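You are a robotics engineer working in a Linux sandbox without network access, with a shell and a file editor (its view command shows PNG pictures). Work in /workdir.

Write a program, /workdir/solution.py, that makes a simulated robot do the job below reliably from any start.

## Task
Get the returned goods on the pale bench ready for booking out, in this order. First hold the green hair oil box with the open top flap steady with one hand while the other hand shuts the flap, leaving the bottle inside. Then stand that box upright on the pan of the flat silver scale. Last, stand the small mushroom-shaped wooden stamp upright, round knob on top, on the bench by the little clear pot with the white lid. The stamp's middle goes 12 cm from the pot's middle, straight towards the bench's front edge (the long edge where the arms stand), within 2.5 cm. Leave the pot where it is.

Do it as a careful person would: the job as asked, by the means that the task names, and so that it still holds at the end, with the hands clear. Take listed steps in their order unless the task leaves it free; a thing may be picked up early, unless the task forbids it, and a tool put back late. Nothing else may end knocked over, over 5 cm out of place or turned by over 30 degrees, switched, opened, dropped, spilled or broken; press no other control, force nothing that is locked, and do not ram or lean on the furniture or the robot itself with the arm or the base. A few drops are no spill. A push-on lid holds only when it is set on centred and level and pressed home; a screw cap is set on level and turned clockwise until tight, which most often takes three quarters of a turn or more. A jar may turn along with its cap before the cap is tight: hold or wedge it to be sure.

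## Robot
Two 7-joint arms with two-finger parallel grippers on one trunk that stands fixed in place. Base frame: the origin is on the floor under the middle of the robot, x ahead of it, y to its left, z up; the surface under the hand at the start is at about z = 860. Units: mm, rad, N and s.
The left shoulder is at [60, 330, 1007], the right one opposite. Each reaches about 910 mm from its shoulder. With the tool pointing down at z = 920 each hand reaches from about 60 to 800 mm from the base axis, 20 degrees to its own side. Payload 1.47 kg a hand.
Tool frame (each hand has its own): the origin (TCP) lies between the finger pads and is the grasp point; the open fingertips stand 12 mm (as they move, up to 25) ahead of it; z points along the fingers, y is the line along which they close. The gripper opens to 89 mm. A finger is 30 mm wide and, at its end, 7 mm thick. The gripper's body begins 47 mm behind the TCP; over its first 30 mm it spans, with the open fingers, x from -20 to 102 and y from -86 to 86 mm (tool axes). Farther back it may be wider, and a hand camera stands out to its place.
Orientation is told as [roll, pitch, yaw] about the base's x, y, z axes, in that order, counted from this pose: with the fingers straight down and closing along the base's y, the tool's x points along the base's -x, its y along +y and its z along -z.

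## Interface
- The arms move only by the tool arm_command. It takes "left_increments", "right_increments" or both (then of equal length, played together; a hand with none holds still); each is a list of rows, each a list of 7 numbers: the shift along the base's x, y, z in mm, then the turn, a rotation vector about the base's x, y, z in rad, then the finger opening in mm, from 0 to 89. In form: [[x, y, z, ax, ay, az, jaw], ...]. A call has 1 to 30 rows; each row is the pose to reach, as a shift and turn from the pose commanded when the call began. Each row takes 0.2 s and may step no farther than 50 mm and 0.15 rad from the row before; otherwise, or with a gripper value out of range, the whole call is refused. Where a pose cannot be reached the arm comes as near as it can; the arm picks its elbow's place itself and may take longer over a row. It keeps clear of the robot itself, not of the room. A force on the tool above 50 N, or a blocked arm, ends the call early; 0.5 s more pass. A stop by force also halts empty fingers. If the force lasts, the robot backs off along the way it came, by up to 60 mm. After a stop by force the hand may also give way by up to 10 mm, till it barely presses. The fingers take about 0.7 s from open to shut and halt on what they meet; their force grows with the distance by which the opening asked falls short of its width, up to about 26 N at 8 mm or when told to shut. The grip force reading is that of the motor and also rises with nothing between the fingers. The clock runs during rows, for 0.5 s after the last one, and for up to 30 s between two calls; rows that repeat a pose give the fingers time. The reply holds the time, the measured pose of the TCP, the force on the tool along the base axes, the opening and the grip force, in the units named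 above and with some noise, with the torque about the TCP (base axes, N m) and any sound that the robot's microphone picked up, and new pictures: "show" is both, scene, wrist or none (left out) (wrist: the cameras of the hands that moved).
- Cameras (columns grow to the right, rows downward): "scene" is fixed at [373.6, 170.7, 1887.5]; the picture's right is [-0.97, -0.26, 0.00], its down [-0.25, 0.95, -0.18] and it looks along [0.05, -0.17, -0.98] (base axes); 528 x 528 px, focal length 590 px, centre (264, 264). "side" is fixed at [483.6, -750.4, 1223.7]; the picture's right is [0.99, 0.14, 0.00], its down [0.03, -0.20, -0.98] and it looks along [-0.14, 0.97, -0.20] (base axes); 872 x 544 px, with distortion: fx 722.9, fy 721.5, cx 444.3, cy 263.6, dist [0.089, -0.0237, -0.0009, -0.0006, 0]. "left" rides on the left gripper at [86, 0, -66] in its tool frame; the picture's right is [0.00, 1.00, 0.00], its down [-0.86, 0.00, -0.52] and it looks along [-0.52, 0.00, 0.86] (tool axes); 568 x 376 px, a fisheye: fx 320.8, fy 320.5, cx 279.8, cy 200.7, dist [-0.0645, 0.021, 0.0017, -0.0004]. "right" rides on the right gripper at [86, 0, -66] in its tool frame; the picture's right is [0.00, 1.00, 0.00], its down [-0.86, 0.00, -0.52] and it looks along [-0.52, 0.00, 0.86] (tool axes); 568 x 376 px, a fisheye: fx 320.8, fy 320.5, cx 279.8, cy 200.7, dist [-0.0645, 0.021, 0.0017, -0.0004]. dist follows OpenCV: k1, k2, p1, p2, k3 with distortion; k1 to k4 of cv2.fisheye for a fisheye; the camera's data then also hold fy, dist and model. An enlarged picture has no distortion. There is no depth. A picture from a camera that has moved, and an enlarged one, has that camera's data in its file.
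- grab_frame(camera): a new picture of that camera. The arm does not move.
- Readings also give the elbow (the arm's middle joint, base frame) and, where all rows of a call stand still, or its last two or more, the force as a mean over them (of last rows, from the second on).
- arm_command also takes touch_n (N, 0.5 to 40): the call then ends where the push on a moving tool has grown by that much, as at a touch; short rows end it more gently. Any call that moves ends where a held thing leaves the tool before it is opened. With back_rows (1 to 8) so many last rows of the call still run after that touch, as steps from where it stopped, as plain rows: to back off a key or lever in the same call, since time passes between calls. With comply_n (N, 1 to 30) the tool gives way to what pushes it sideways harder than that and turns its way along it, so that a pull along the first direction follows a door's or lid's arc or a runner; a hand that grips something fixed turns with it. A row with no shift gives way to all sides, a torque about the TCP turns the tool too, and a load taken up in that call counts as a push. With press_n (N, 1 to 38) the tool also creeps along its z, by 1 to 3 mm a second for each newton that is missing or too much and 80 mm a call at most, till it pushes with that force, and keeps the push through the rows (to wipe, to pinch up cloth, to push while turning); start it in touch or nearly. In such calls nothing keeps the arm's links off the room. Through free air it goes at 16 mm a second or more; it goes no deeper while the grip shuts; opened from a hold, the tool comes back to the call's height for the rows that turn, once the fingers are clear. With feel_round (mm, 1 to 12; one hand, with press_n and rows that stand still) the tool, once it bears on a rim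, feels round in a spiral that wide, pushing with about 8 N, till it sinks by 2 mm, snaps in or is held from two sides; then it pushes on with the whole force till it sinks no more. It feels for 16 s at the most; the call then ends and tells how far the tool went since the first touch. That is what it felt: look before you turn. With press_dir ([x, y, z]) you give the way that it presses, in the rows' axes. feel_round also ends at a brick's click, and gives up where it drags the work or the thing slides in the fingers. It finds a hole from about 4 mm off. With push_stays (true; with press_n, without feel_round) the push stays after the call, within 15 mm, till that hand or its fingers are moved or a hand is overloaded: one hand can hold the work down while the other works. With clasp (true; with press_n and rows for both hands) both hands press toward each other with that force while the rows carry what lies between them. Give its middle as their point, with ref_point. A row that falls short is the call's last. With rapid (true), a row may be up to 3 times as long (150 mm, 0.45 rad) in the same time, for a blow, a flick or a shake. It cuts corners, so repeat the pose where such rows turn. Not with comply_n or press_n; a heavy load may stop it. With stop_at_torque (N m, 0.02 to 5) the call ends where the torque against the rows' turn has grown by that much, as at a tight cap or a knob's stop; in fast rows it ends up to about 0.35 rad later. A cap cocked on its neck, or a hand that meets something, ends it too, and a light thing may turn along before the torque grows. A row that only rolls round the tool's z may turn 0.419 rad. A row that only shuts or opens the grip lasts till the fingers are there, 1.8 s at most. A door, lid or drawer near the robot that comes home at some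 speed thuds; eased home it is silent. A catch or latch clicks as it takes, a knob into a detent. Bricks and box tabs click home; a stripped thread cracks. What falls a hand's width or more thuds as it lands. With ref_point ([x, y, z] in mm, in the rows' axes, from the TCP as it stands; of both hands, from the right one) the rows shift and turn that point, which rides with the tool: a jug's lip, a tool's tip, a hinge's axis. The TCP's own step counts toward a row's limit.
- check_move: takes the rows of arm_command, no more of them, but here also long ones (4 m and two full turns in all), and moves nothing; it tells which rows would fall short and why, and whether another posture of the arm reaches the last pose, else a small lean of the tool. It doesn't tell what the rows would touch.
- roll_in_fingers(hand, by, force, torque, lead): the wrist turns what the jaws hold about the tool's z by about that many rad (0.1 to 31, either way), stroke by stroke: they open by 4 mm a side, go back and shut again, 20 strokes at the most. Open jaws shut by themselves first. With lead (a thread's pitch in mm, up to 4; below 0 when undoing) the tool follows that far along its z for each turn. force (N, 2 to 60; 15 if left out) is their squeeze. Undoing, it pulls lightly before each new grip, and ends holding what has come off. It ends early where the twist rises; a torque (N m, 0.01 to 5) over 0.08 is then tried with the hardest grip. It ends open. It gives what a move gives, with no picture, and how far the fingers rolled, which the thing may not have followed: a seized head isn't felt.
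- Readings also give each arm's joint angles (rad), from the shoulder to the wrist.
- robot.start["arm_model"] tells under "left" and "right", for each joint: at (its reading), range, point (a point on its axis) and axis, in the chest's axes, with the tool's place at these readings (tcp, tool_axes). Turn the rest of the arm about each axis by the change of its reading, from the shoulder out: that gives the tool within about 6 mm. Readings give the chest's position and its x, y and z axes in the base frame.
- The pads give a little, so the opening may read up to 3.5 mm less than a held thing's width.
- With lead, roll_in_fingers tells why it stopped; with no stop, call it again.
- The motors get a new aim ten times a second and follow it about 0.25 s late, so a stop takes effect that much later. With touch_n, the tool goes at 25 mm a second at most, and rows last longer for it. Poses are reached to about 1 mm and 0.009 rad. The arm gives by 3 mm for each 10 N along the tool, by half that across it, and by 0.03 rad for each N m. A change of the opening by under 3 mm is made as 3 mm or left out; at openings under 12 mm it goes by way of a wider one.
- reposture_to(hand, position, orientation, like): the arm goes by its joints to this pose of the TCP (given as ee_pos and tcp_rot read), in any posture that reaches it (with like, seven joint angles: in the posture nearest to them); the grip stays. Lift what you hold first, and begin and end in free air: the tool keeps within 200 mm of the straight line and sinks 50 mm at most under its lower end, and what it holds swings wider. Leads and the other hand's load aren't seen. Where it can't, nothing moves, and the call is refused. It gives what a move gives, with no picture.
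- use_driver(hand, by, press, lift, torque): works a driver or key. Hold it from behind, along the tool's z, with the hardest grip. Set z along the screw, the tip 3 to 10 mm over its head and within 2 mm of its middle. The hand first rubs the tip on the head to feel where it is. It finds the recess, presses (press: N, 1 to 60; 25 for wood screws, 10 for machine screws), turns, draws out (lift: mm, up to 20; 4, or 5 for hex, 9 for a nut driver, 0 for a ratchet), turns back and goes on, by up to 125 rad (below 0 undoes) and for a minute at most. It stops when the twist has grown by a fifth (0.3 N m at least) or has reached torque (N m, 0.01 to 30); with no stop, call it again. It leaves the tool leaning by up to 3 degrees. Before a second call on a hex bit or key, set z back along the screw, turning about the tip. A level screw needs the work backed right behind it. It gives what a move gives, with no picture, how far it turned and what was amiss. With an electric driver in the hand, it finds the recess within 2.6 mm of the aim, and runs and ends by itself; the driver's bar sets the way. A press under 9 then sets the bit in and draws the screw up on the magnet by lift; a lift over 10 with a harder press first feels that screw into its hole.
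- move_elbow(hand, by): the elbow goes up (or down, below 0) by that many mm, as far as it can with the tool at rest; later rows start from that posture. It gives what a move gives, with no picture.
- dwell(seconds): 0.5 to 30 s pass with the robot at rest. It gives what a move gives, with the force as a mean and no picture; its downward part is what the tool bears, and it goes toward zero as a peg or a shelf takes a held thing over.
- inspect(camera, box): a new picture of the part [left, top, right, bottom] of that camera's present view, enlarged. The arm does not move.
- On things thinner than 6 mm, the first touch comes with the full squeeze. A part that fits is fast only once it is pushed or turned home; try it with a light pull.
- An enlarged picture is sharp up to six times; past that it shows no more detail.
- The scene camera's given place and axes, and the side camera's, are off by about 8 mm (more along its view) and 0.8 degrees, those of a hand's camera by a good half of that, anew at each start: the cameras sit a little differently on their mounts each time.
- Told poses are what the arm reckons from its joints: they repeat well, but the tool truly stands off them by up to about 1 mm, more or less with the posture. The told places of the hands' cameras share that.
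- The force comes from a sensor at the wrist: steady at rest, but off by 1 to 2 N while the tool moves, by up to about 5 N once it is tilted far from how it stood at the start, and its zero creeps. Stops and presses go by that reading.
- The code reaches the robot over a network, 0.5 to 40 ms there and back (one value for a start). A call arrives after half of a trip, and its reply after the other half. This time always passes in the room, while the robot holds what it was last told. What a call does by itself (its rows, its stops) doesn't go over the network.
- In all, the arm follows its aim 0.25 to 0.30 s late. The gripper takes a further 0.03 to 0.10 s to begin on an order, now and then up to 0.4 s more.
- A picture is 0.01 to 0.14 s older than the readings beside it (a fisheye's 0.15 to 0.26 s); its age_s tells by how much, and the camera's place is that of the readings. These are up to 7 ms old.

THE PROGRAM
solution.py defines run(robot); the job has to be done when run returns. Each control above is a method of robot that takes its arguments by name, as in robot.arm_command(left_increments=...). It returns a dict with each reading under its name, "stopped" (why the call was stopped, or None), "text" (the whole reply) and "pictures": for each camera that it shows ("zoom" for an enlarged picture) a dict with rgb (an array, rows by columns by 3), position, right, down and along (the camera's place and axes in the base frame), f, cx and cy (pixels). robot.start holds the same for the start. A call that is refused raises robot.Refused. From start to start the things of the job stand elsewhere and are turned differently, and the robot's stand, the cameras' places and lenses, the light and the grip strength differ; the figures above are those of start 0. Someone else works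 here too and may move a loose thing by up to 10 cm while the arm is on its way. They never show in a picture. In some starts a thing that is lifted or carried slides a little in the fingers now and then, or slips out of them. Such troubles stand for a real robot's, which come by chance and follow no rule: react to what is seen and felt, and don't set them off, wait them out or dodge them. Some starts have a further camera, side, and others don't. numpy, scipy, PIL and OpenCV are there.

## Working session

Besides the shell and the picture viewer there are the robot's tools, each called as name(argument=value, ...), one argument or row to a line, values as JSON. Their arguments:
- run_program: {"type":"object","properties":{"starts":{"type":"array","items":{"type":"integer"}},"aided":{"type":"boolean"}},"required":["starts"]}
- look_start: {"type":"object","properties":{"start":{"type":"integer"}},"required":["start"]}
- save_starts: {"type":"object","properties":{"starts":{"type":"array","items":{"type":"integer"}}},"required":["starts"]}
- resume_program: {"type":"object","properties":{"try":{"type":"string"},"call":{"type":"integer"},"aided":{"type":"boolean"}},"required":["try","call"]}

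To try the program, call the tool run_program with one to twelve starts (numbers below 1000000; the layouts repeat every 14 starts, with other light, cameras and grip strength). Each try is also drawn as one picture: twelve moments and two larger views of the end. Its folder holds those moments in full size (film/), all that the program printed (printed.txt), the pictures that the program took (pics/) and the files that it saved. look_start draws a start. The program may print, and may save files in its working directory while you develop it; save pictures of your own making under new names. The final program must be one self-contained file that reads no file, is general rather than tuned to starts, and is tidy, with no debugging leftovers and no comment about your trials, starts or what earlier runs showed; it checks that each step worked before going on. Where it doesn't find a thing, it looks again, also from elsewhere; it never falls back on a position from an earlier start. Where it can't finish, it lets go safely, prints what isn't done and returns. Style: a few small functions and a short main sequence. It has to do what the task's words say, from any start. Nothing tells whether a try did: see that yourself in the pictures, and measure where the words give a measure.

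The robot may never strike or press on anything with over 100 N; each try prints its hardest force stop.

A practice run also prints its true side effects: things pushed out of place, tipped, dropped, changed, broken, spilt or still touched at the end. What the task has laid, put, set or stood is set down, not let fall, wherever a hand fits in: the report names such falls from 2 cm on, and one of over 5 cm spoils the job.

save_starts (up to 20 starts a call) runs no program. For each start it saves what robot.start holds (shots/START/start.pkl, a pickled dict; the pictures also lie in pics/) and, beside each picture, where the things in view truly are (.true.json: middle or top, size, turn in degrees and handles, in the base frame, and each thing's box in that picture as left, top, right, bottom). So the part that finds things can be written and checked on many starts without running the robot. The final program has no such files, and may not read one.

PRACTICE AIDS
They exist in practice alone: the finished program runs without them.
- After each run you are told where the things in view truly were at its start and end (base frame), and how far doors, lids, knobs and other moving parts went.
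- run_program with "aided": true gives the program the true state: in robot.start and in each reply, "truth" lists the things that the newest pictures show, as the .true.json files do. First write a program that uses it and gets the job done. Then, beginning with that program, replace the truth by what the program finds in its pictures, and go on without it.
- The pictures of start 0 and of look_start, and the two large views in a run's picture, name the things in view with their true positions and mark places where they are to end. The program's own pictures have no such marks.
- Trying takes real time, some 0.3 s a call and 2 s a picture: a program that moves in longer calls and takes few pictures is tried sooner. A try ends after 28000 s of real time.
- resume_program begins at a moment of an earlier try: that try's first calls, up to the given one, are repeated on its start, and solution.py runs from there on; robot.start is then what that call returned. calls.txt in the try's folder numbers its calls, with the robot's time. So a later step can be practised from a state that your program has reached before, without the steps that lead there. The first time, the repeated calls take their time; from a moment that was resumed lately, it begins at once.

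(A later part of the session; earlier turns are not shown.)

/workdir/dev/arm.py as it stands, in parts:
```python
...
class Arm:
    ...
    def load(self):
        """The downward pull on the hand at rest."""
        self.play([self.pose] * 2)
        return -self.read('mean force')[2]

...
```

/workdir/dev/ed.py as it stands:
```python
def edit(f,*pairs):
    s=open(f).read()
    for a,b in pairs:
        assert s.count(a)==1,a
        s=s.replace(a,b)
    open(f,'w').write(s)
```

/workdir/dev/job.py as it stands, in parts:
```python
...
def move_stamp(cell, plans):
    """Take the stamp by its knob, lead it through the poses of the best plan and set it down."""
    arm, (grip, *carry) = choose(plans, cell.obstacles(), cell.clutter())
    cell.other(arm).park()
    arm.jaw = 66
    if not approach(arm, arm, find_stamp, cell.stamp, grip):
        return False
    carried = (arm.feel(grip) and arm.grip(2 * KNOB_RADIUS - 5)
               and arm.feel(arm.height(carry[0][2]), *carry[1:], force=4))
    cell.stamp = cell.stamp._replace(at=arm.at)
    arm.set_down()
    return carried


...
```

```bash
cd /workdir && for r in 027_start230 027_start228; do echo == $r; awk '/STEP place_stamp/{c++} c>=1 && c<=3' runs/$r/log.txt | grep -E 'STEP|STOP|SEE find_stamp|\* rubber|touch' | cut -c1-230 | head -60; done
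```

```text
== 027_start230
STEP place_stamp
   SEE find_stamp r 50 cam [678.0, -8.0, 1209.0] ('0.90', 677, -5, 0, 'lying', 860.0)
   SEE find_stamp r 50 cam [701.0, -8.0, 1091.0] ('0.90', 679, -4, 0, 'lying', 860.0)
   SEE find_stamp r 50 cam [719.0, -7.0, 1034.0] ('0.92', 678, -4, 0, 'lying', 860.0)
r 249.4 [674.14, -7.64, 887.92, 0.0, 0.3] j 66 at [673.6, -7.7, 888.0] F [0.1, 0.1, 0.5] w 65.9 0.0 {'touch_n': 3}  
      * rubber stamp ([663.0, -5.0, 876.0], -93.0, 89, None)
r 251.7 [674.14, -7.64, 899.92, 0.0, 0.3] j 26 at [673.8, -7.2, 900.0] F [0.0, -0.3, -0.3] w 31.1 18.3 {'touch_n': 4}  
      * rubber stamp ([662.0, -5.0, 888.0], -93.0, 89, None)
r 253.3 [674.14, -7.64, 890.0, 0.0, 0.3] j 26 at [674.0, -7.5, 890.1] F [0.2, -0.3, -0.4] w 31.1 17.7 {'touch_n': 3}  
      * rubber stamp ([662.0, -5.0, 878.0], -93.0, 89, None)
      * rubber stamp ([663.0, -5.0, 876.0], -93.0, 89, None)
STEP end place_stamp False
   SEE find_stamp r 130 cam [674.0, -7.0, 1222.0] ('0.88', 678, -8, 0, 'lying', 860.0)
STEP place_stamp
   SEE find_stamp r 50 cam [679.0, -9.0, 1209.0] ('0.85', 684, -8, 0, 'lying', 860.0)
   SEE find_stamp r 50 cam [701.0, -9.0, 1091.0] ('0.79', 686, -7, 0, 'lying', 860.0)
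   SEE find_stamp r 50 cam [719.0, -9.0, 1034.0] ('0.76', 689, -6, 0, 'lying', 860.0)
l 288.4 [674.65, -8.33, 887.92, 0.0, 0.3] j 66 at [674.8, -8.9, 887.6] F [-0.2, 0.3, -0.2] w 65.9 0.1 {'touch_n': 3}  
      * rubber stamp ([662.0, -6.0, 876.0], -96.0, 89, None)
l 291.7 [674.65, -8.33, 899.92, 0.0, 0.3] j 26 at [674.2, -8.9, 900.5] F [-0.1, 0.2, -0.7] w 31.1 16.4 {'touch_n': 4}  
      * rubber stamp ([662.0, -7.0, 888.0], -96.0, 89, None)
l 293.3 [674.65, -8.33, 890.0, 0.0, 0.3] j 26 at [674.8, -8.5, 889.8] F [0.0, 0.1, -0.7] w 31.1 16.5 {'touch_n': 3}  
      * rubber stamp ([662.0, -6.0, 877.0], -96.0, 89, None)
      * rubber stamp ([663.0, -6.0, 876.0], -96.0, 89, None)
STEP end place_stamp False
   SEE find_stamp r 130 cam [674.0, -8.0, 1222.0] ('0.90', 678, -14, -8, 'lying', 860.0)
STEP place_stamp
   SEE find_stamp r 50 cam [677.0, -14.0, 1209.0] ('0.85', 684, -13, -8, 'lying', 860.0)
   SEE find_stamp r 50 cam [700.0, -17.0, 1092.0] ('0.81', 685, -12, -8, 'lying', 860.0)
   SEE find_stamp r 50 cam [718.0, -20.0, 1035.0] ('0.76', 688, -13, -8, 'lying', 860.0)
l 329.7 [673.84, -13.26, 887.92, -0.14, 0.3] j 66 at [673.5, -13.9, 888.6] F [-0.3, 0.1, -0.5] w 65.5 0.1 {'touch_n': 3}  
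      * rubber stamp ([661.0, -11.0, 876.0], -101.0, 89, None)
l 332.0 [673.84, -13.26, 899.92, -0.14, 0.3] j 26 at [673.3, -13.5, 899.9] F [-0.3, 0.3, -1.1] w 31.1 17.6 {'touch_n': 4}  
      * rubber stamp ([661.0, -11.0, 887.0], -101.0, 89, None)
l 333.6 [673.84, -13.26, 890.0, -0.14, 0.3] j 26 at [673.3, -13.9, 889.7] F [-0.4, 0.2, -0.8] w 31.1 17.8 {'touch_n': 3}  
      * rubber stamp ([661.0, -11.0, 877.0], -101.0, 89, None)
      * rubber stamp ([661.0, -11.0, 876.0], -101.0, 89, None)
STEP end place_stamp False
   SEE find_stamp r 130 cam [674.0, -13.0, 1222.0] ('0.86', 676, -22, -16, 'lying', 860.0)
== 027_start228
STEP place_stamp
   SEE find_stamp r 50 cam [744.0, 74.0, 1208.0] ('0.92', 742, 75, 0, 'lying', 860.0)
   SEE find_stamp r 50 cam [766.0, 74.0, 1091.0] ('0.91', 742, 74, 0, 'lying', 860.0)
   SEE find_stamp r 50 cam [785.0, 74.0, 1034.0] ('0.93', 741, 73, 0, 'lying', 860.0)
l 248.4 [738.85, 74.37, 887.92, 0.0, 0.3] j 66 at [738.1, 74.5, 887.5] F [0.6, -0.2, -0.3] w 65.9 0.1 {'touch_n': 3}  
      * rubber stamp ([721.0, 73.0, 875.0], -88.0, 89, None)
l 250.8 [738.85, 74.37, 899.92, 0.0, 0.3] j 26 at [738.7, 74.8, 899.2] F [0.2, -0.3, -0.7] w 31.3 18.7 {'touch_n': 4}  
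      * rubber stamp ([721.0, 74.0, 886.0], -88.0, 89, None)
l 252.3 [738.85, 74.37, 890.0, 0.0, 0.3] j 26 at [738.4, 74.6, 890.0] F [0.5, -0.1, -0.6] w 31.3 18.8 {'touch_n': 3}  
      * rubber stamp ([721.0, 74.0, 877.0], -88.0, 89, None)
      * rubber stamp ([721.0, 74.0, 876.0], -88.0, 89, None)
STEP end place_stamp False
   SEE find_stamp r 130 cam [738.0, 74.0, 1221.0] ('0.88', 743, 77, 0, 'lying', 860.0)
STEP place_stamp
   SEE find_stamp r 50 cam [743.0, 76.0, 1209.0] ('0.87', 743, 77, 0, 'lying', 860.0)
   SEE find_stamp r 50 cam [767.0, 77.0, 1092.0] ('0.90', 741, 76, 0, 'lying', 860.0)
   SEE find_stamp r 50 cam [785.0, 76.0, 1034.0] ('0.90', 741, 75, 0, 'lying', 860.0)
l 289.8 [739.49, 77.24, 887.92, 0.0, 0.3] j 66 at [738.6, 77.3, 887.9] F [0.4, 0.0, -0.2] w 65.5 0.1 {'touch_n': 3}  
      * rubber stamp ([721.0, 75.0, 875.0], -86.0, 89, None)
l 292.1 [739.49, 77.24, 899.92, 0.0, 0.3] j 26 at [739.3, 77.5, 900.4] F [0.7, -0.3, -0.6] w 31.3 18.5 {'touch_n': 4}  
      * rubber stamp ([721.0, 76.0, 887.0], -86.0, 89, None)
l 293.7 [739.49, 77.24, 890.0, 0.0, 0.3] j 26 at [739.2, 77.4, 890.2] F [0.5, 0.4, -0.4] w 31.3 18.9 {'touch_n': 3}  
      * rubber stamp ([721.0, 76.0, 877.0], -86.0, 89, None)
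      * rubber stamp ([721.0, 76.0, 876.0], -86.0, 89, None)
STEP end place_stamp False
   SEE find_stamp r 130 cam [738.0, 76.0, 1222.0] ('0.87', 744, 79, 0, 'lying', 860.0)
STEP place_stamp
   SEE find_stamp r 50 cam [744.0, 79.0, 1209.0] ('0.86', 742, 83, 8, 'lying', 860.0)
   SEE find_stamp r 50 cam [768.0, 79.0, 1092.0] ('0.88', 742, 82, 8, 'lying', 860.0)
   SEE find_stamp r 50 cam [785.0, 79.0, 1034.0] ('0.89', 741, 77, 0, 'lying', 860.0)
l 330.8 [740.0, 79.01, 887.92, 0.0, 0.3] j 66 at [739.9, 79.3, 888.3] F [0.3, -0.1, 0.0] w 65.5 0.0 {'touch_n': 3}  
      * rubber stamp ([721.0, 77.0, 876.0], -85.0, 89, None)
l 333.6 [740.0, 79.01, 899.92, 0.0, 0.3] j 26 at [739.7, 79.3, 900.3] F [0.6, 0.1, -0.4] w 31.3 15.9 {'touch_n': 4}  
      * rubber stamp ([721.0, 77.0, 887.0], -85.0, 89, None)
l 335.2 [740.0, 79.01, 890.0, 0.0, 0.3] j 26 at [739.6, 79.3, 890.1] F [0.4, -0.2, -0.3] w 31.3 16.2 {'touch_n': 3}  
      * rubber stamp ([721.0, 77.0, 877.0], -85.0, 89, None)
      * rubber stamp ([721.0, 77.0, 876.0], -85.0, 89, None)
STEP end place_stamp False
   SEE find_stamp r 130 cam [739.0, 78.0, 1222.0] ('0.88', 744, 84, 8, 'lying', 860.0)
```

```bash
cd /workdir/dev && python3 - <<'E'
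from ed import edit
edit('job.py', ("*carry[1:], force=4", "*carry, force=4"))
E
cd .. && ./build.sh vision.py consts.py arm.py job.py shim.py exp3.py
```

```text
(no output)
```

run_program(
  starts=[230,228],
  aided=true,
)

```text
start 230: the program ran to its end; ended at 487 s after 363 calls; force stops 0; side effects: none; picture: runs/028_start230/film.png
truly, at the start (base frame, mm): returned hair oil box middle [410.0, 50.0, 936.0], turned 0.0 degrees; hair oil box flap middle [410.0, 76.0, 1037.0], turned to 100.0 degrees (shut 0.0, open 160.0); check scale pan top [598.0, 200.0, 878.0], turned -90.0 degrees; rubber stamp middle [614.0, -3.0, 899.0], turned -90.0 degrees; bench front strip top [370.0, -100.0, 860.0], turned -90.0 degrees; hair oil flask middle [410.0, 50.0, 933.0], turned 0.0 degrees; check scale tare button middle [494.0, 145.0, 879.0], slid to -0.0 (shut 0.0, open 2.0); check scale middle [580.0, 200.0, 869.0], turned -90.0 degrees
truly, at the end (base frame, mm): returned hair oil box middle [600.0, 197.0, 954.0], turned -21.0 degrees; hair oil box flap middle [599.0, 195.0, 1035.0], turned to 12.0 degrees (shut 0.0, open 160.0); check scale pan top [598.0, 200.0, 878.0], turned -90.0 degrees; rubber stamp middle [430.0, -239.0, 899.0], turned 105.0 degrees; bench front strip top [370.0, -100.0, 860.0], turned -90.0 degrees; sample pot lid middle [550.0, -240.0, 897.0], turned -90.0 degrees; hair oil flask middle [599.0, 195.0, 951.0], turned -21.0 degrees; check scale tare button middle [494.0, 145.0, 879.0], slid to -0.0 (shut 0.0, open 2.0); sample pot middle [550.0, -240.0, 880.0], turned -90.0 degrees; return slip card middle [440.0, 450.0, 860.0], turned -90.0 degrees; check scale middle [580.0, 200.0, 869.0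], turned -90.0 degrees; old yellow offer ticket middle [580.0, 370.0, 860.0], turned -102.0 degrees
truly, parts that move: hair oil box flap turns from 0 (shut) to 160 (open) degrees: 100 at the start, -0 to 100 on the way, 12 at the end; check scale tare button slides from 0 (shut) to 2 (open) mm: -0 at the start, -0 to -0 on the way, -0 at the end; copper brown shampoo bottle pump slides from 0 (shut) to 8 (open) mm: -0 at the start, -0 to -0 on the way, -0 at the end; slate blue tester bottle pump slides from 0 (shut) to 8 (open) mm: -0 at the start, -0 to -0 on the way, -0 at the end; green print key slides from 0 (shut) to 4 (open) mm: -0 at the start, -0 to -0 on the way, -0 at the end; ticket station power switch turns from -8 (shut) to 8 (open) degrees: 8 at the start, 8 to 8 on the way, 8 at the end; ticket roll lid turns from 0 (shut) to 105 (open) degrees: -0 at the start, -0 to -0 on the way, -0 at the end
shut_ weigh! weigh place! place! place! place Done.

start 228: the program ran to its end; ended at 422 s after 360 calls; force stops 0; side effects: none; picture: runs/028_start228/film.png
truly, at the start (base frame, mm): returned hair oil box middle [460.0, 100.0, 936.0], turned 0.0 degrees; hair oil box flap middle [460.0, 126.0, 1037.0], turned to 100.0 degrees (shut 0.0, open 160.0); check scale pan top [648.0, 250.0, 878.0], turned -90.0 degrees; rubber stamp middle [675.0, 71.0, 899.0], turned -90.0 degrees; bench front strip top [420.0, -50.0, 860.0], turned -90.0 degrees; hair oil flask middle [460.0, 100.0, 933.0], turned 0.0 degrees; check scale tare button middle [544.0, 195.0, 879.0], slid to -0.0 (shut 0.0, open 2.0)
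truly, at the end (base frame, mm): returned hair oil box middle [646.0, 254.0, 954.0], turned -24.0 degrees; hair oil box flap middle [645.0, 252.0, 1030.0], turned to -0.0 degrees (shut 0.0, open 160.0); check scale pan top [648.0, 250.0, 878.0], turned -90.0 degrees; rubber stamp middle [482.0, -191.0, 899.0], turned -126.0 degrees; bench front strip top [420.0, -50.0, 860.0], turned -90.0 degrees; check scale tare button middle [544.0, 195.0, 879.0], slid to -0.0 (shut 0.0, open 2.0); sample pot lid middle [600.0, -190.0, 897.0], turned -90.0 degrees; sample pot middle [600.0, -190.0, 880.0], turned -90.0 degrees; return slip card middle [490.0, 500.0, 860.0], turned -90.0 degrees; check scale middle [630.0, 250.0, 869.0], turned -90.0 degrees
truly, parts that move: hair oil box flap turns from 0 (shut) to 160 (open) degrees: 100 at the start, -0 to 100 on the way, -0 at the end; check scale tare button slides from 0 (shut) to 2 (open) mm: -0 at the start, -0 to -0 on the way, -0 at the end; copper brown shampoo bottle pump slides from 0 (shut) to 8 (open) mm: -0 at the start, -0 to -0 on the way, -0 at the end; slate blue tester bottle pump slides from 0 (shut) to 8 (open) mm: -0 at the start, -0 to -0 on the way, -0 at the end; green print key slides from 0 (shut) to 4 (open) mm: -0 at the start, -0 to -0 on the way, -0 at the end; ticket station power switch turns from -8 (shut) to 8 (open) degrees: 8 at the start, 8 to 8 on the way, 8 at the end; ticket roll lid turns from 0 (shut) to 105 (open) degrees: -0 at the start, -0 to -0 on the way, -0 at the end
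shut_ weigh place! place! place! place Done.
```

```bash
cd /workdir && awk '/STEP shut_flap/{c=1} /STEP place_stamp/{c=0} c' runs/028_start230/log.txt | cut -c1-250
```

```text
STEP shut_flap
l 95.1 [381.22, 74.48, 1120.0, -0.67, 0.55] j 89 at [381.3, 75.2, 1119.7] F [0.0, -0.1, -0.1] w 88.8 0.1   
r 98.5 [412.0, -156.24, 1120.0, 1.57, 1.31] j 89 at [412.4, -156.3, 1120.0] F [0.7, -0.4, -0.1] w 88.8 0.0   
l 99.2 [381.22, 74.48, 1120.0, -0.67, 0.55] j 89 at [381.4, 74.3, 1119.9] F [0.1, -0.14, -0.22] w 88.8 0.0 {'show': 'wrist'}  
   SEE find_box r 50 cam [412.0, 49.0, 1221.0] ('0.81', 412, 50, 0, 'open', 860.0)
r 101.7 [412.0, -78.94, 960.94, 1.57, 1.31] j 89 at [412.6, -79.6, 960.6] F [0.4, -0.6, 0.2] w 88.8 0.0   
l 102.4 [381.22, 74.48, 1120.0, -0.67, 0.55] j 89 at [381.3, 74.3, 1119.9] F [0.04, -0.18, -0.13] w 88.8 0.1 {'show': 'wrist'}  
   SEE find_box r 50 cam [412.0, 49.0, 1221.0] ('0.79', 412, 48, 0, 'open', 860.0)
r 103.9 [412.0, -20.97, 945.47, 1.57, 1.31] j 89 at [411.7, -20.3, 945.2] F [0.5, -0.3, 0.1] w 88.8 0.1   
l 104.7 [381.22, 74.48, 1120.0, -0.67, 0.55] j 89 at [381.3, 74.2, 1119.9] F [0.09, -0.25, -0.16] w 88.8 0.1 {'show': 'wrist'}  
   SEE find_box r 50 cam [412.0, 49.0, 1221.0] ('0.79', 412, 50, 0, 'open', 860.0)
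r 107.9 [412.0, 37.0, 930.0, 1.57, 1.31] j 89 at [412.0, 37.7, 930.5] F [0.4, -0.2, -0.3] w 88.8 0.1 {'touch_n': 3}  
r 109.1 [412.0, 37.0, 930.0, 1.57, 1.31] j 50 at [412.1, 37.6, 929.8] F [0.41, -0.42, 0.01] w 55.9 26.6   
      * returned hair oil box ([411.0, 50.0, 936.0], 0.0, 0, None)
      * hair oil box flap ([411.0, 77.0, 1037.0], None, None, 100.0)
l 111.2 [412.0, 112.0, 1120.0, 0.0, 0.0] j 0 at [411.7, 111.4, 1119.9] F [0.0, -0.4, -0.1] w 0.0 18.3   
l 117.8 [412.0, 42.0, 1047.5, 0.0, 0.0] j 0 at [411.8, 41.6, 1048.1] F [-0.1, -0.1, 0.2] w 0.0 18.2 {'touch_n': 7}  
      * hair oil box flap ([411.0, 49.0, 1019.0], None, None, 15.9)
l 121.5 [412.0, 42.0, 1029.5, 0.0, 0.0] j 0 at [412.1, 42.3, 1037.6] F [-0.6, 0.2, 1.1] w 0.0 20.6 {'touch_n': 6} STOP stopped in row 16 (left hand): the force on the tool changed by as much as was asked; the  thud
      * hair oil box flap ([411.0, 48.0, 1012.0], None, None, -0.0)
l 123.1 [412.5, 42.3, 1120.0, 0.0, -0.0] j 0 at [412.2, 41.3, 1120.2] F [-0.1, -0.3, -0.1] w 0.0 18.1   
r 124.4 [412.0, 37.0, 930.0, 1.57, 1.31] j 60 at [412.0, 37.6, 929.8] F [0.45, -0.44, -0.16] w 59.9 0.0   
r 125.3 [412.0, 37.0, 930.0, 1.57, 1.31] j 85 at [412.0, 37.6, 929.8] F [0.41, -0.47, -0.14] w 84.7 0.1   
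r 128.7 [412.0, -156.24, 1120.0, 1.57, 1.31] j 85 at [411.8, -155.4, 1119.8] F [0.3, -0.1, -0.3] w 84.7 0.1   
STEP end shut_flap True
l 130.7 [350.0, 290.0, 1200.0, -0.2, 0.55] j 89 at [349.6, 290.2, 1199.3] F [0.4, -0.4, 0.2] w 88.8 0.0   
   PARK l [0.1, -1.0, 0.0, 2.3, 0.1, 1.3, -0.1]
r 134.2 [505.31, -249.03, 1120.0, 0.18, 0.55] j 89 at [505.7, -248.2, 1120.1] F [0.0, -0.7, 0.2] w 88.8 0.1   
r 135.0 [505.31, -249.03, 1120.0, 0.18, 0.55] j 89 at [505.5, -248.3, 1120.0] F [0.34, -0.29, 0.21] w 88.8 0.1 {'show': 'wrist'}  
   SEE find_pot r 130 cam [544.0, -241.0, 1222.0] ('0.89', 544, -242, 0, None, 860.0)
r 137.0 [640.75, -25.72, 1120.0, 0.48, 0.55] j 89 at [641.1, -25.1, 1120.5] F [-0.2, -0.2, 0.5] w 88.8 0.1   
r 137.8 [640.75, -25.72, 1120.0, 0.48, 0.55] j 89 at [640.6, -25.0, 1119.4] F [0.08, -0.24, 0.12] w 88.8 0.1 {'show': 'wrist'}  
   SEE find_stamp r 130 cam [676.0, -6.0, 1221.0] ('0.89', 675, -7, 0, 'lying', 860.0)
r 140.9 [350.0, -290.0, 1200.0, 0.2, 0.55] j 89 at [349.4, -289.0, 1199.6] F [0.3, -0.4, 0.4] w 88.8 0.2   
   PARK r [-0.1, -1.0, 0.1, 2.3, 0.2, 1.3, -0.2]
l 143.4 [545.9, 205.74, 1120.0, -0.25, 0.55] j 89 at [545.3, 205.3, 1120.3] F [0.2, 0.0, -0.2] w 88.8 0.0   
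l 145.0 [545.9, 205.74, 1120.0, -0.25, 0.55] j 89 at [545.2, 205.1, 1120.3] F [0.18, -0.13, -0.22] w 88.8 0.0 {'show': 'wrist'}  
   SEE find_scale r 130 cam [583.0, 195.0, 1222.0] ('0.90', 584, 196, 0, None, 860.0)
l 147.9 [381.22, 74.48, 1120.0, -0.67, 0.55] j 89 at [380.8, 74.5, 1119.7] F [0.3, 0.0, -0.3] w 88.8 0.0   
l 148.6 [381.22, 74.48, 1120.0, -0.67, 0.55] j 89 at [380.6, 74.5, 1119.9] F [0.18, -0.1, -0.21] w 88.8 0.1 {'show': 'wrist'}  
   SEE find_box r 130 cam [411.0, 49.0, 1221.0] ('0.80', 412, 46, 0, 'shut', 860.0)
STEP weigh_box
l 151.8 [412.0, 46.0, 1120.0, 0.0, 0.0] j 80 at [412.2, 46.2, 1119.5] F [0.0, 0.0, -0.1] w 79.9 0.0   
l 152.6 [412.0, 46.0, 1120.0, 0.0, 0.0] j 80 at [412.2, 46.2, 1119.5] F [0.07, 0.1, -0.19] w 79.9 0.1 {'show': 'wrist'}  
   SEE find_box r 50 cam [498.0, 45.0, 1186.0] ('0.83', 412, 48, -180, 'shut', 860.0)
l 153.6 [412.0, 46.0, 1107.0, 0.0, 0.0] j 80 at [412.0, 46.0, 1106.9] F [-0.2, 0.0, 0.1] w 79.9 0.1   
l 154.4 [412.0, 46.0, 1107.0, 0.0, 0.0] j 80 at [412.1, 46.0, 1106.8] F [-0.07, -0.02, -0.06] w 79.9 0.0 {'show': 'wrist'}  
   SEE find_box r 50 cam [498.0, 45.0, 1173.0] ('0.81', 412, 48, 0, 'shut', 860.0)
l 155.9 [412.0, 46.0, 1047.0, 0.0, 0.0] j 80 at [412.0, 45.4, 1046.7] F [-0.1, 0.0, -0.2] w 79.9 0.1   
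l 156.6 [412.0, 46.0, 1047.0, 0.0, 0.0] j 80 at [412.0, 45.4, 1046.5] F [-0.01, -0.07, -0.03] w 79.9 0.1 {'show': 'wrist'}  
   SEE find_box r 50 cam [498.0, 45.0, 1113.0] ('0.65', 416, 48, -3, 'shut', 860.0)
l 157.9 [412.0, 46.0, 1047.0, 0.0, 0.0] j 80 at [412.0, 45.4, 1046.4] F [-0.04, -0.07, -0.02] w 79.9 0.1   
l 162.6 [412.0, 46.0, 987.0, 0.0, 0.0] j 80 at [412.2, 45.5, 987.0] F [0.2, -0.4, 0.1] w 79.9 0.1 {'touch_n': 3}  
l 164.3 [412.0, 46.0, 987.0, 0.0, 0.0] j 39 at [412.2, 45.8, 987.1] F [0.17, 0.16, 0.18] w 43.3 14.8   
      * returned hair oil box ([411.0, 47.0, 936.0], 0.0, 1, None)
      * hair oil box flap ([411.0, 44.0, 1012.0], None, None, -0.0)
l 165.7 [412.0, 46.0, 1003.0, 0.0, 0.0] j 39 at [411.7, 45.8, 1002.7] F [0.2, 0.1, -3.7] w 44.0 0.6   
      * returned hair oil box ([411.0, 46.0, 938.0], 0.0, 1, None)
      * hair oil box flap ([411.0, 44.0, 1017.0], None, None, 6.2)
l 167.0 [412.0, 46.0, 1003.0, 0.0, 0.0] j 39 at [411.8, 45.6, 1002.9] F [-0.2, 0.03, -0.56] w 44.0 16.5 {'touch_n': 3}  
      * returned hair oil box ([412.0, 46.0, 936.0], 0.0, 0, None)
      * hair oil box flap ([412.0, 45.0, 1021.0], None, None, 21.2)
l 168.0 [412.0, 46.0, 1003.0, 0.0, 0.0] j 39 at [411.8, 45.6, 1002.9] F [-0.14, 0.0, -0.38] w 44.0 16.3   
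      * hair oil box flap ([412.0, 45.0, 1021.0], None, None, 20.0)
l 169.2 [412.0, 46.0, 1003.0, 0.0, 0.0] j 49 at [411.8, 45.6, 1002.9] F [-0.05, -0.01, -0.29] w 49.2 0.0   
      * hair oil box flap ([412.0, 46.0, 1021.0], None, None, 19.9)
l 171.0 [412.0, 46.0, 987.0, 0.0, 0.0] j 49 at [412.1, 45.9, 986.7] F [-0.1, -0.2, 0.1] w 49.2 0.0 {'touch_n': 3}  
l 172.2 [412.0, 46.0, 987.0, 0.0, 0.0] j 39 at [411.8, 46.1, 986.5] F [0.15, -0.12, 0.08] w 43.3 16.3   
l 173.5 [412.0, 46.0, 1003.0, 0.0, 0.0] j 39 at [412.0, 45.8, 1002.1] F [0.0, -0.1, -2.3] w 43.3 16.1   
      * returned hair oil box ([412.0, 46.0, 952.0], 0.0, 0, None)
      * hair oil box flap ([412.0, 46.0, 1036.0], None, None, 19.9)
l 174.5 [412.0, 46.0, 1003.0, 0.0, 0.0] j 39 at [412.1, 45.8, 1002.8] F [-0.06, -0.05, -2.18] w 43.3 16.0   
      * hair oil box flap ([412.0, 46.0, 1037.0], None, None, 19.9)
l 178.3 [412.0, 46.0, 1003.0, -1.26, 0.0] j 39 at [412.2, 45.8, 1002.3] F [-0.2, 0.1, -2.2] w 43.3 16.6 {'touch_n': 3}  
      * returned hair oil box ([412.0, 46.0, 952.0], -72.0, 0, None)
      * hair oil box flap ([411.0, 46.0, 1036.0], None, None, 19.8)
l 179.2 [412.0, 46.0, 1003.0, -1.26, 0.0] j 39 at [412.2, 45.8, 1002.7] F [-0.17, 0.13, -2.13] w 43.3 16.2   
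      * hair oil box flap ([411.0, 46.0, 1037.0], None, None, 19.8)
l 181.0 [435.33, 53.5, 1003.0, -1.26, 0.0] j 39 at [433.0, 52.2, 1004.2] F [0.5, -0.2, -0.7] w 44.0 15.5 {'touch_n': 3} STOP stopped in row 5 (left hand): the force on the tool changed by as much as was asked; the c 
      * returned hair oil box ([433.0, 53.0, 936.0], -72.0, 0, None)
      * hair oil box flap ([431.0, 52.0, 1018.0], None, None, 12.9)
l 182.0 [433.0, 52.2, 959.2, -1.26, 0.0] j 39 at [432.2, 52.1, 1004.4] F [0.1, -0.1, -2.1] w 44.0 16.2 {'touch_n': 3} STOP stopped in row 2 (left hand): the force on the tool changed by as much as was asked; the c 
      * returned hair oil box ([432.0, 53.0, 936.0], -72.0, 0, None)
      * hair oil box flap ([430.0, 52.0, 1017.0], None, None, 11.9)
l 183.3 [432.2, 52.1, 1004.4, -1.26, 0.0] j 48 at [432.5, 52.1, 1004.4] F [-0.1, 0.0, -0.3] w 48.1 0.1   
      * returned hair oil box ([433.0, 53.0, 936.0], -72.0, 0, None)
      * hair oil box flap ([431.0, 52.0, 1017.0], None, None, 11.9)
l 184.6 [432.2, 52.1, 1004.4, -1.26, 0.0] j 73 at [432.5, 52.1, 1004.4] F [-0.13, 0.04, -0.26] w 73.3 0.0   
l 186.6 [432.08, 52.48, 1120.0, -1.26, 0.0] j 73 at [431.6, 52.6, 1120.2] F [-0.2, 0.1, -0.4] w 73.3 0.0   
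STEP end weigh_box False
l 189.4 [350.0, 290.0, 1200.0, -0.2, 0.55] j 89 at [349.3, 290.1, 1200.2] F [0.1, 0.0, -0.4] w 88.8 0.1   
   PARK l [-0.1, -1.0, 0.1, 2.3, 0.2, 1.3, -0.3]
r 191.0 [505.31, -249.03, 1120.0, 0.18, 0.55] j 89 at [505.7, -248.6, 1120.1] F [0.3, -0.4, 0.4] w 88.8 0.0   
r 191.8 [505.31, -249.03, 1120.0, 0.18, 0.55] j 89 at [505.4, -248.9, 1119.9] F [0.18, -0.28, 0.21] w 88.8 0.0 {'show': 'wrist'}  
   SEE find_pot r 130 cam [545.0, -242.0, 1221.0] ('0.87', 544, -242, 0, None, 860.0)
r 194.6 [639.95, -25.41, 1120.0, 0.48, 0.55] j 89 at [640.1, -25.6, 1121.1] F [0.1, -0.2, -0.1] w 88.8 0.0   
r 196.1 [639.95, -25.41, 1120.0, 0.48, 0.55] j 89 at [640.0, -25.9, 1119.8] F [0.09, -0.24, 0.04] w 88.8 0.1 {'show': 'wrist'}  
   SEE find_stamp r 130 cam [675.0, -7.0, 1222.0] ('0.93', 675, -8, 0, 'lying', 860.0)
r 199.2 [350.0, -290.0, 1200.0, 0.2, 0.55] j 89 at [349.2, -289.6, 1200.5] F [-0.2, -0.1, -0.1] w 88.8 0.1   
   PARK r [-0.1, -1.0, 0.1, 2.3, 0.2, 1.3, -0.2]
l 201.0 [545.9, 205.74, 1120.0, -0.25, 0.55] j 89 at [546.2, 205.4, 1119.5] F [0.4, 0.1, 0.0] w 88.8 0.1   
l 201.8 [545.9, 205.74, 1120.0, -0.25, 0.55] j 89 at [546.0, 205.5, 1119.5] F [-0.01, 0.16, -0.27] w 88.8 0.1 {'show': 'wrist'}  
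   SEE find_scale r 130 cam [584.0, 195.0, 1221.0] ('0.89', 584, 196, 0, None, 860.0)
l 204.6 [401.46, 75.69, 1120.0, -0.64, 0.55] j 89 at [401.0, 75.5, 1120.1] F [-0.1, -0.2, -0.2] w 88.8 0.0   
l 205.4 [401.46, 75.69, 1120.0, -0.64, 0.55] j 89 at [400.8, 76.0, 1119.9] F [0.05, 0.14, -0.24] w 88.8 0.0 {'show': 'wrist'}  
   SEE find_box r 130 cam [432.0, 52.0, 1221.0] ('0.77', 433, 50, -72, 'shut', 860.0)
STEP weigh_box
l 208.3 [433.0, 50.2, 1120.0, -1.26, 0.0] j 80 at [433.4, 50.2, 1119.9] F [-0.4, 0.0, 0.1] w 79.9 0.1   
l 209.1 [433.0, 50.2, 1120.0, -1.26, 0.0] j 80 at [433.3, 50.4, 1119.7] F [-0.17, 0.22, -0.14] w 79.9 0.1 {'show': 'wrist'}  
   SEE find_box r 50 cam [460.0, -32.0, 1186.0] ('0.71', 431, 52, -75, 'shut', 860.0)
l 210.2 [433.0, 50.2, 1107.0, -1.26, 0.0] j 80 at [432.8, 50.3, 1106.8] F [-0.4, 0.0, -0.3] w 79.9 0.0   
l 210.9 [433.0, 50.2, 1107.0, -1.26, 0.0] j 80 at [432.8, 50.3, 1106.6] F [-0.12, 0.07, -0.15] w 79.9 0.0 {'show': 'wrist'}  
   SEE find_box r 50 cam [460.0, -32.0, 1173.0] ('0.71', 431, 52, -75, 'shut', 860.0)
l 212.4 [433.0, 50.2, 1047.0, -1.26, 0.0] j 80 at [433.1, 50.1, 1047.1] F [-0.2, 0.0, -0.1] w 79.9 0.1   
l 213.2 [433.0, 50.2, 1047.0, -1.26, 0.0] j 80 at [433.2, 50.2, 1047.1] F [-0.04, 0.1, -0.16] w 79.9 0.0 {'show': 'wrist'}  
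   SEE find_box r 50 cam [460.0, -32.0, 1114.0] ('0.60', 431, 52, -75, 'shut', 860.0)
l 214.4 [433.0, 50.2, 1047.0, -1.26, 0.0] j 80 at [433.2, 50.1, 1047.1] F [-0.04, 0.13, -0.13] w 79.9 0.1   
l 219.2 [433.0, 50.2, 987.0, -1.26, 0.0] j 80 at [433.0, 50.2, 985.9] F [-0.1, 0.1, -0.1] w 79.9 0.1 {'touch_n': 3}  
l 220.6 [433.0, 50.2, 987.0, -1.26, 0.0] j 39 at [432.7, 50.0, 987.4] F [0.24, 0.32, 0.3] w 43.3 16.5   
      * returned hair oil box ([432.0, 53.0, 936.0], -72.0, 0, None)
      * hair oil box flap ([430.0, 52.0, 1017.0], None, None, 11.9)
l 221.9 [433.0, 50.2, 1003.0, -1.26, 0.0] j 39 at [432.7, 50.7, 1002.5] F [-0.1, 0.2, -2.1] w 43.3 16.3   
      * returned hair oil box ([432.0, 53.0, 951.0], -72.0, 0, None)
      * hair oil box flap ([430.0, 53.0, 1033.0], None, None, 11.9)
l 222.7 [433.0, 50.2, 1003.0, -1.26, 0.0] j 39 at [432.8, 50.5, 1002.5] F [-0.14, 0.14, -2.16] w 43.3 16.6 {'touch_n': 3}  
      * returned hair oil box ([432.0, 53.0, 952.0], -72.0, 0, None)
l 223.7 [433.0, 50.2, 1003.0, -1.26, 0.0] j 39 at [432.8, 50.6, 1002.5] F [-0.16, 0.15, -2.18] w 43.3 16.5   
      * returned hair oil box ([432.0, 53.0, 951.0], -72.0, 0, None)
      * hair oil box flap ([430.0, 53.0, 1033.0], None, None, 12.0)
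l 224.4 [433.0, 50.2, 1003.0, -1.25, 0.0] j 39 at [432.8, 50.6, 1002.5] F [-0.1, 0.2, -2.2] w 43.3 16.5 {'touch_n': 3}  
l 225.4 [433.0, 50.2, 1003.0, -1.25, 0.0] j 39 at [432.8, 50.6, 1002.5] F [-0.16, 0.14, -2.18] w 43.3 16.2   
l 227.0 [454.58, 57.35, 1003.0, -1.25, 0.0] j 39 at [454.9, 57.3, 1002.7] F [0.1, 0.0, -2.1] w 43.3 16.2 {'touch_n': 3}  
      * returned hair oil box ([454.0, 60.0, 951.0], -71.0, 0, None)
      * hair oil box flap ([452.0, 59.0, 1033.0], None, None, 12.0)
l 227.9 [454.58, 57.35, 1003.0, -1.25, 0.0] j 39 at [455.0, 57.3, 1002.9] F [-0.21, 0.17, -2.05] w 43.3 16.5   
      * returned hair oil box ([454.0, 60.0, 952.0], -71.0, 0, None)
l 229.1 [454.58, 57.35, 991.0, -1.25, 0.0] j 39 at [454.5, 57.0, 990.5] F [-0.2, 0.1, -1.9] w 43.3 16.9 {'touch_n': 3}  
      * returned hair oil box ([453.0, 60.0, 939.0], -71.0, 0, None)
      * hair oil box flap ([452.0, 59.0, 1021.0], None, None, 12.0)
l 230.1 [454.58, 57.35, 991.0, -1.25, 0.0] j 39 at [454.6, 57.1, 990.7] F [-0.2, 0.21, -1.93] w 43.3 16.4   
      * returned hair oil box ([454.0, 60.0, 940.0], -71.0, 0, None)
l 232.2 [476.17, 64.5, 1021.0, -1.25, 0.0] j 39 at [475.9, 65.2, 1020.7] F [-0.4, 0.2, -2.1] w 43.3 17.0 {'touch_n': 3}  
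      * returned hair oil box ([475.0, 68.0, 970.0], -71.0, 0, None)
      * hair oil box flap ([473.0, 67.0, 1051.0], None, None, 12.0)
l 233.2 [476.17, 64.5, 1021.0, -1.25, 0.0] j 39 at [475.7, 64.9, 1020.6] F [-0.33, 0.12, -2.13] w 43.3 16.4   
      * returned hair oil box ([475.0, 67.0, 970.0], -71.0, 0, None)
l 234.7 [497.75, 71.65, 1021.0, -1.25, 0.0] j 39 at [498.2, 71.9, 1021.2] F [-0.2, 0.2, -2.2] w 43.3 16.3 {'touch_n': 3}  
      * returned hair oil box ([497.0, 74.0, 970.0], -71.0, 0, None)
      * hair oil box flap ([495.0, 74.0, 1051.0], None, None, 12.0)
l 235.7 [497.75, 71.65, 1021.0, -1.25, 0.0] j 39 at [498.0, 71.8, 1021.1] F [-0.29, 0.21, -2.15] w 43.3 16.3   
      * hair oil box flap ([495.0, 73.0, 1051.0], None, None, 12.0)
l 237.3 [519.33, 78.8, 1021.0, -1.25, 0.0] j 39 at [519.7, 78.6, 1020.9] F [-0.4, 0.2, -2.1] w 43.3 16.6 {'touch_n': 3}  
      * returned hair oil box ([519.0, 81.0, 970.0], -71.0, 0, None)
      * hair oil box flap ([517.0, 80.0, 1051.0], None, None, 12.0)
l 238.2 [519.33, 78.8, 1021.0, -1.25, 0.0] j 39 at [519.4, 78.4, 1020.9] F [-0.44, 0.13, -2.13] w 43.3 16.1   
      * returned hair oil box ([518.0, 81.0, 970.0], -71.0, 0, None)
l 239.8 [540.92, 85.95, 1021.0, -1.25, 0.0] j 39 at [540.6, 86.3, 1020.8] F [-0.2, 0.2, -2.0] w 43.3 16.5 {'touch_n': 3}  
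      * returned hair oil box ([539.0, 89.0, 970.0], -71.0, 0, None)
      * hair oil box flap ([538.0, 88.0, 1051.0], None, None, 12.0)
l 240.8 [540.92, 85.95, 1021.0, -1.25, 0.0] j 39 at [540.2, 86.1, 1020.8] F [-0.28, 0.22, -2.04] w 43.3 16.8   
l 242.3 [562.5, 93.1, 1021.0, -1.25, 0.0] j 39 at [562.9, 93.1, 1020.5] F [-0.3, 0.2, -2.0] w 43.3 16.3 {'touch_n': 3}  
      * returned hair oil box ([562.0, 96.0, 970.0], -71.0, 0, None)
      * hair oil box flap ([560.0, 95.0, 1051.0], None, None, 12.0)
l 243.3 [562.5, 93.1, 1021.0, -1.25, 0.0] j 39 at [562.7, 93.0, 1020.5] F [-0.36, 0.21, -1.99] w 43.3 16.2   
      * returned hair oil box ([561.0, 95.0, 970.0], -71.0, 0, None)
l 246.2 [562.5, 93.1, 1021.0, -0.37, 0.0] j 39 at [562.9, 93.1, 1020.4] F [-0.2, 0.1, -2.2] w 43.3 16.1 {'touch_n': 3}  
      * returned hair oil box ([560.0, 94.0, 970.0], -21.0, 0, None)
      * hair oil box flap ([560.0, 93.0, 1051.0], None, None, 12.0)
l 247.2 [562.5, 93.1, 1021.0, -0.37, 0.0] j 39 at [562.9, 93.2, 1020.6] F [-0.21, 0.19, -1.98] w 43.3 16.0   
l 248.8 [570.4, 113.68, 1021.0, -0.37, 0.0] j 39 at [570.4, 114.1, 1020.2] F [-0.3, 0.1, -2.0] w 43.3 16.3 {'touch_n': 3}  
      * returned hair oil box ([568.0, 115.0, 969.0], -21.0, 0, None)
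      * hair oil box flap ([567.0, 114.0, 1050.0], None, None, 12.0)
l 249.7 [570.4, 113.68, 1021.0, -0.37, 0.0] j 39 at [570.2, 113.8, 1020.7] F [-0.18, 0.09, -2.01] w 43.3 16.7   
      * returned hair oil box ([568.0, 115.0, 970.0], -21.0, 0, None)
      * hair oil box flap ([567.0, 113.0, 1051.0], None, None, 12.0)
l 251.3 [578.3, 134.26, 1021.0, -0.37, 0.0] j 39 at [578.8, 134.2, 1021.0] F [-0.1, 0.2, -2.0] w 43.3 15.9 {'touch_n': 3}  
      * returned hair oil box ([576.0, 135.0, 970.0], -21.0, 0, None)
      * hair oil box flap ([576.0, 134.0, 1051.0], None, None, 12.0)
l 252.3 [578.3, 134.26, 1021.0, -0.37, 0.0] j 39 at [578.6, 133.8, 1020.9] F [-0.18, 0.03, -1.98] w 43.3 16.0   
      * hair oil box flap ([575.0, 133.0, 1051.0], None, None, 12.0)
l 253.8 [586.2, 154.84, 1021.0, -0.37, 0.0] j 39 at [586.5, 155.0, 1020.5] F [-0.1, 0.1, -2.0] w 43.3 16.1 {'touch_n': 3}  
      * returned hair oil box ([584.0, 156.0, 970.0], -21.0, 0, None)
      * hair oil box flap ([583.0, 154.0, 1051.0], None, None, 12.0)
l 254.8 [586.2, 154.84, 1021.0, -0.37, 0.0] j 39 at [586.6, 155.0, 1020.8] F [-0.16, 0.08, -2.0] w 43.3 16.2   
l 256.4 [594.1, 175.42, 1021.0, -0.37, 0.0] j 39 at [594.1, 175.7, 1020.4] F [-0.3, 0.0, -1.8] w 43.3 16.8 {'touch_n': 3}  
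      * returned hair oil box ([591.0, 176.0, 970.0], -21.0, 0, None)
      * hair oil box flap ([591.0, 175.0, 1051.0], None, None, 12.0)
l 257.3 [594.1, 175.42, 1021.0, -0.37, 0.0] j 39 at [594.0, 175.5, 1020.4] F [-0.28, 0.05, -1.92] w 43.3 16.3   
l 258.9 [602.0, 196.0, 1021.0, -0.37, 0.0] j 39 at [602.3, 196.3, 1020.6] F [-0.3, 0.0, -2.0] w 43.3 16.3 {'touch_n': 3}  
      * returned hair oil box ([600.0, 197.0, 969.0], -21.0, 0, None)
      * hair oil box flap ([599.0, 196.0, 1051.0], None, None, 12.0)
l 259.9 [602.0, 196.0, 1021.0, -0.37, 0.0] j 39 at [602.2, 195.8, 1020.6] F [-0.21, 0.02, -1.93] w 43.3 16.9   
      * returned hair oil box ([600.0, 197.0, 970.0], -21.0, 0, None)
      * hair oil box flap ([599.0, 195.0, 1051.0], None, None, 12.0)
l 262.6 [602.0, 196.0, 976.0, -0.37, 0.0] j 39 at [602.6, 196.1, 1004.9] F [-0.3, 0.2, -1.9] w 43.3 16.4 {'touch_n': 3} STOP stopped in row 11 (left hand): the force on the tool changed by as much as was asked; the  
      * returned hair oil box ([600.0, 197.0, 954.0], -21.0, 0, None)
      * hair oil box flap ([599.0, 196.0, 1035.0], None, None, 12.0)
l 263.9 [602.6, 196.1, 1004.9, -0.37, 0.0] j 47 at [602.7, 196.0, 1004.9] F [-0.1, 0.2, -0.1] w 47.4 0.1   
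      * hair oil box flap ([599.0, 195.0, 1035.0], None, None, 12.0)
l 264.8 [602.6, 196.1, 1004.9, -0.37, 0.0] j 72 at [602.7, 196.0, 1004.9] F [-0.21, 0.01, -0.15] w 72.5 0.0   
l 266.8 [602.6, 196.1, 1120.0, -0.37, 0.0] j 72 at [602.3, 196.2, 1120.3] F [-0.3, 0.2, -0.1] w 72.5 0.0   
STEP end weigh_box True
l 269.1 [350.0, 290.0, 1200.0, -0.2, 0.55] j 89 at [349.4, 290.0, 1200.0] F [-0.3, 0.1, 0.0] w 88.8 0.1   
   PARK l [0.0, -1.0, 0.0, 2.3, 0.1, 1.3, -0.2]
r 270.7 [505.31, -249.03, 1120.0, 0.18, 0.55] j 89 at [505.5, -248.2, 1119.8] F [0.2, 0.0, 0.2] w 88.8 0.0   
r 271.5 [505.31, -249.03, 1120.0, 0.18, 0.55] j 89 at [505.3, -248.3, 1119.4] F [0.21, -0.19, 0.09] w 88.8 0.1 {'show': 'wrist'}  
   SEE find_pot r 130 cam [544.0, -241.0, 1221.0] ('0.88', 544, -242, 0, None, 860.0)
r 274.3 [639.76, -25.85, 1120.0, 0.48, 0.55] j 89 at [640.0, -26.1, 1120.5] F [0.1, 0.0, 0.1] w 88.8 0.1   
r 275.8 [639.76, -25.85, 1120.0, 0.48, 0.55] j 89 at [640.0, -25.6, 1120.4] F [0.27, 0.24, 0.14] w 88.8 0.0 {'show': 'wrist'}  
   SEE find_stamp r 130 cam [675.0, -7.0, 1222.0] ('0.93', 675, -7, 0, 'lying', 860.0)
r 278.9 [350.0, -290.0, 1200.0, 0.2, 0.55] j 89 at [349.4, -289.9, 1199.5] F [0.0, -0.3, 0.4] w 88.8 0.1   
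   PARK r [-0.1, -1.0, 0.1, 2.3, 0.2, 1.3, -0.2]
l 281.5 [545.9, 205.74, 1120.0, -0.25, 0.55] j 89 at [544.9, 206.0, 1121.0] F [0.1, 0.0, -0.4] w 88.8 0.1   
l 283.0 [545.9, 205.74, 1120.0, -0.25, 0.55] j 89 at [544.8, 206.0, 1119.8] F [0.04, 0.02, -0.34] w 88.8 0.0 {'show': 'wrist'}  
   SEE find_scale r 130 cam [583.0, 196.0, 1221.0] ('0.87', 584, 196, 0, None, 860.0)
l 285.1 [563.82, 205.44, 1120.0, -0.24, 0.55] j 89 at [563.9, 205.1, 1120.1] F [0.2, 0.1, -0.5] w 88.8 0.1   
l 285.8 [563.82, 205.44, 1120.0, -0.24, 0.55] j 89 at [563.8, 205.2, 1119.7] F [-0.05, 0.12, -0.41] w 88.8 0.1 {'show': 'wrist'}  
   SEE find_box r 130 cam [602.0, 195.0, 1221.0] ('0.78', 602, 194, -21, 'shut', 860.0)
```

```bash
cd /workdir && python3 - <<'E'
import json,glob
f=sorted(glob.glob('shots/0/*.true.json')+glob.glob('shots/0/pics/*.true.json'))
print(f)
d=json.load(open(f[0]))
for t in (d if isinstance(d,list) else d.get('things',d)):
    if 'oil' in t['name']: print(t)
E
cat dev/slides.py; for r in runs/*/log.txt; do m=$(awk '/STEP weigh_box/{c=1} c && /oil box flap/' $r | sed -E 's/.*None, None, (-?[0-9.]+)\)/\1/' | sort -g | tail -1); [ -n "$m" ] && echo -n "$(dirname $r | cut -c6-):$m  "; done
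```

```text
['shots/0/pics/000_left.true.json', 'shots/0/pics/000_right.true.json', 'shots/0/pics/000_scene.true.json', 'shots/0/pics/000_side.true.json']
{'name': 'returned hair oil box', 'centre': [410.0, 100.0, 936.0], 'size': [56.0, 45.0, 152.0], 'yaw': 0.0, 'tilt': 0, 'foot_top_z': [860.0, 1012.0], 'box': [156, 122, 220, 206]}
{'name': 'hair oil box flap', 'centre': [410.0, 126.0, 1037.0], 'handles': [[410.0, 130.0, 1055.0]], 'moves': 'turns', 'axis': [-1.0, 0.0, 0.0], 'pivot': [410.0, 122.0, 1013.0], 'now': 100.0, 'shut_open': [0.0, 160.0], 'box': [185, 163, 201, 229]}
{'name': 'hair oil flask', 'centre': [410.0, 100.0, 933.0], 'size': [49.0, 38.0, 141.0], 'yaw': 0.0, 'tilt': 0, 'foot_top_z': [863.0, 1004.0], 'box': [169, 165, 193, 193]}
import sys,re,glob,ast
for d in sys.argv[1:]:
    step=None; z=None; out=[]; held=False; last=None
    for l in open(d+'/log.txt'):
        l=re.sub(r'np\.float64\((.*?)\)',r'\1',l)
        if l.startswith('STEP'): step=l.split()[1]
        m=re.match(r'[lr] ([\d.]+) .* j (\d+) at (\[.*?\])',l)
        if m: t=float(m[1]); held=m[2]=='39'; z=ast.literal_eval(m[3])
        m=re.match(r'\s+\* returned hair oil box \((\[.*?\]), (\S+), (\S+),',l)
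        if m and step=='weigh_box' and held:
            c=ast.literal_eval(m[1]); s=z[2]-c[2]-51
            if last is None or abs(s-last)>2.5: out.append('t%.0f z%.0f slide %.0f tilt %s'%(t,z[2],s,m[3])); last=s
    print(d[-6:],' | '.join(out))
014_start110:-0.0  014_start121:-0.0  017_start135:-0.0  017_start141:-0.0  017_start143:0.3  017_start147:-0.0  017_start151:-0.0  017_start153:-0.0  018_start200:-0.0  018_start202:-0.0  018_start204:-0.0  018_start206:-0.0  018_start208:-0.0  018_start210:0.0  018_start211:-0.0  018_start212:0.0  018_start213:-0.0  018_start215:-0.0  021_start218:-0.0  021_start221:-0.0  021_start226:-0.0  021_start229:-0.0  024_start224:-0.0  024_start230:-0.0  024_start236:-0.0  025_start224:0.2  025_start230:0.1  025_start236:-0.0  026_start230:0.2  026_start234:-0.0  027_start224:-0.0  027_start228:-0.0  027_start230:-0.0  028_start228:-0.0  028_start230:21.2  
```

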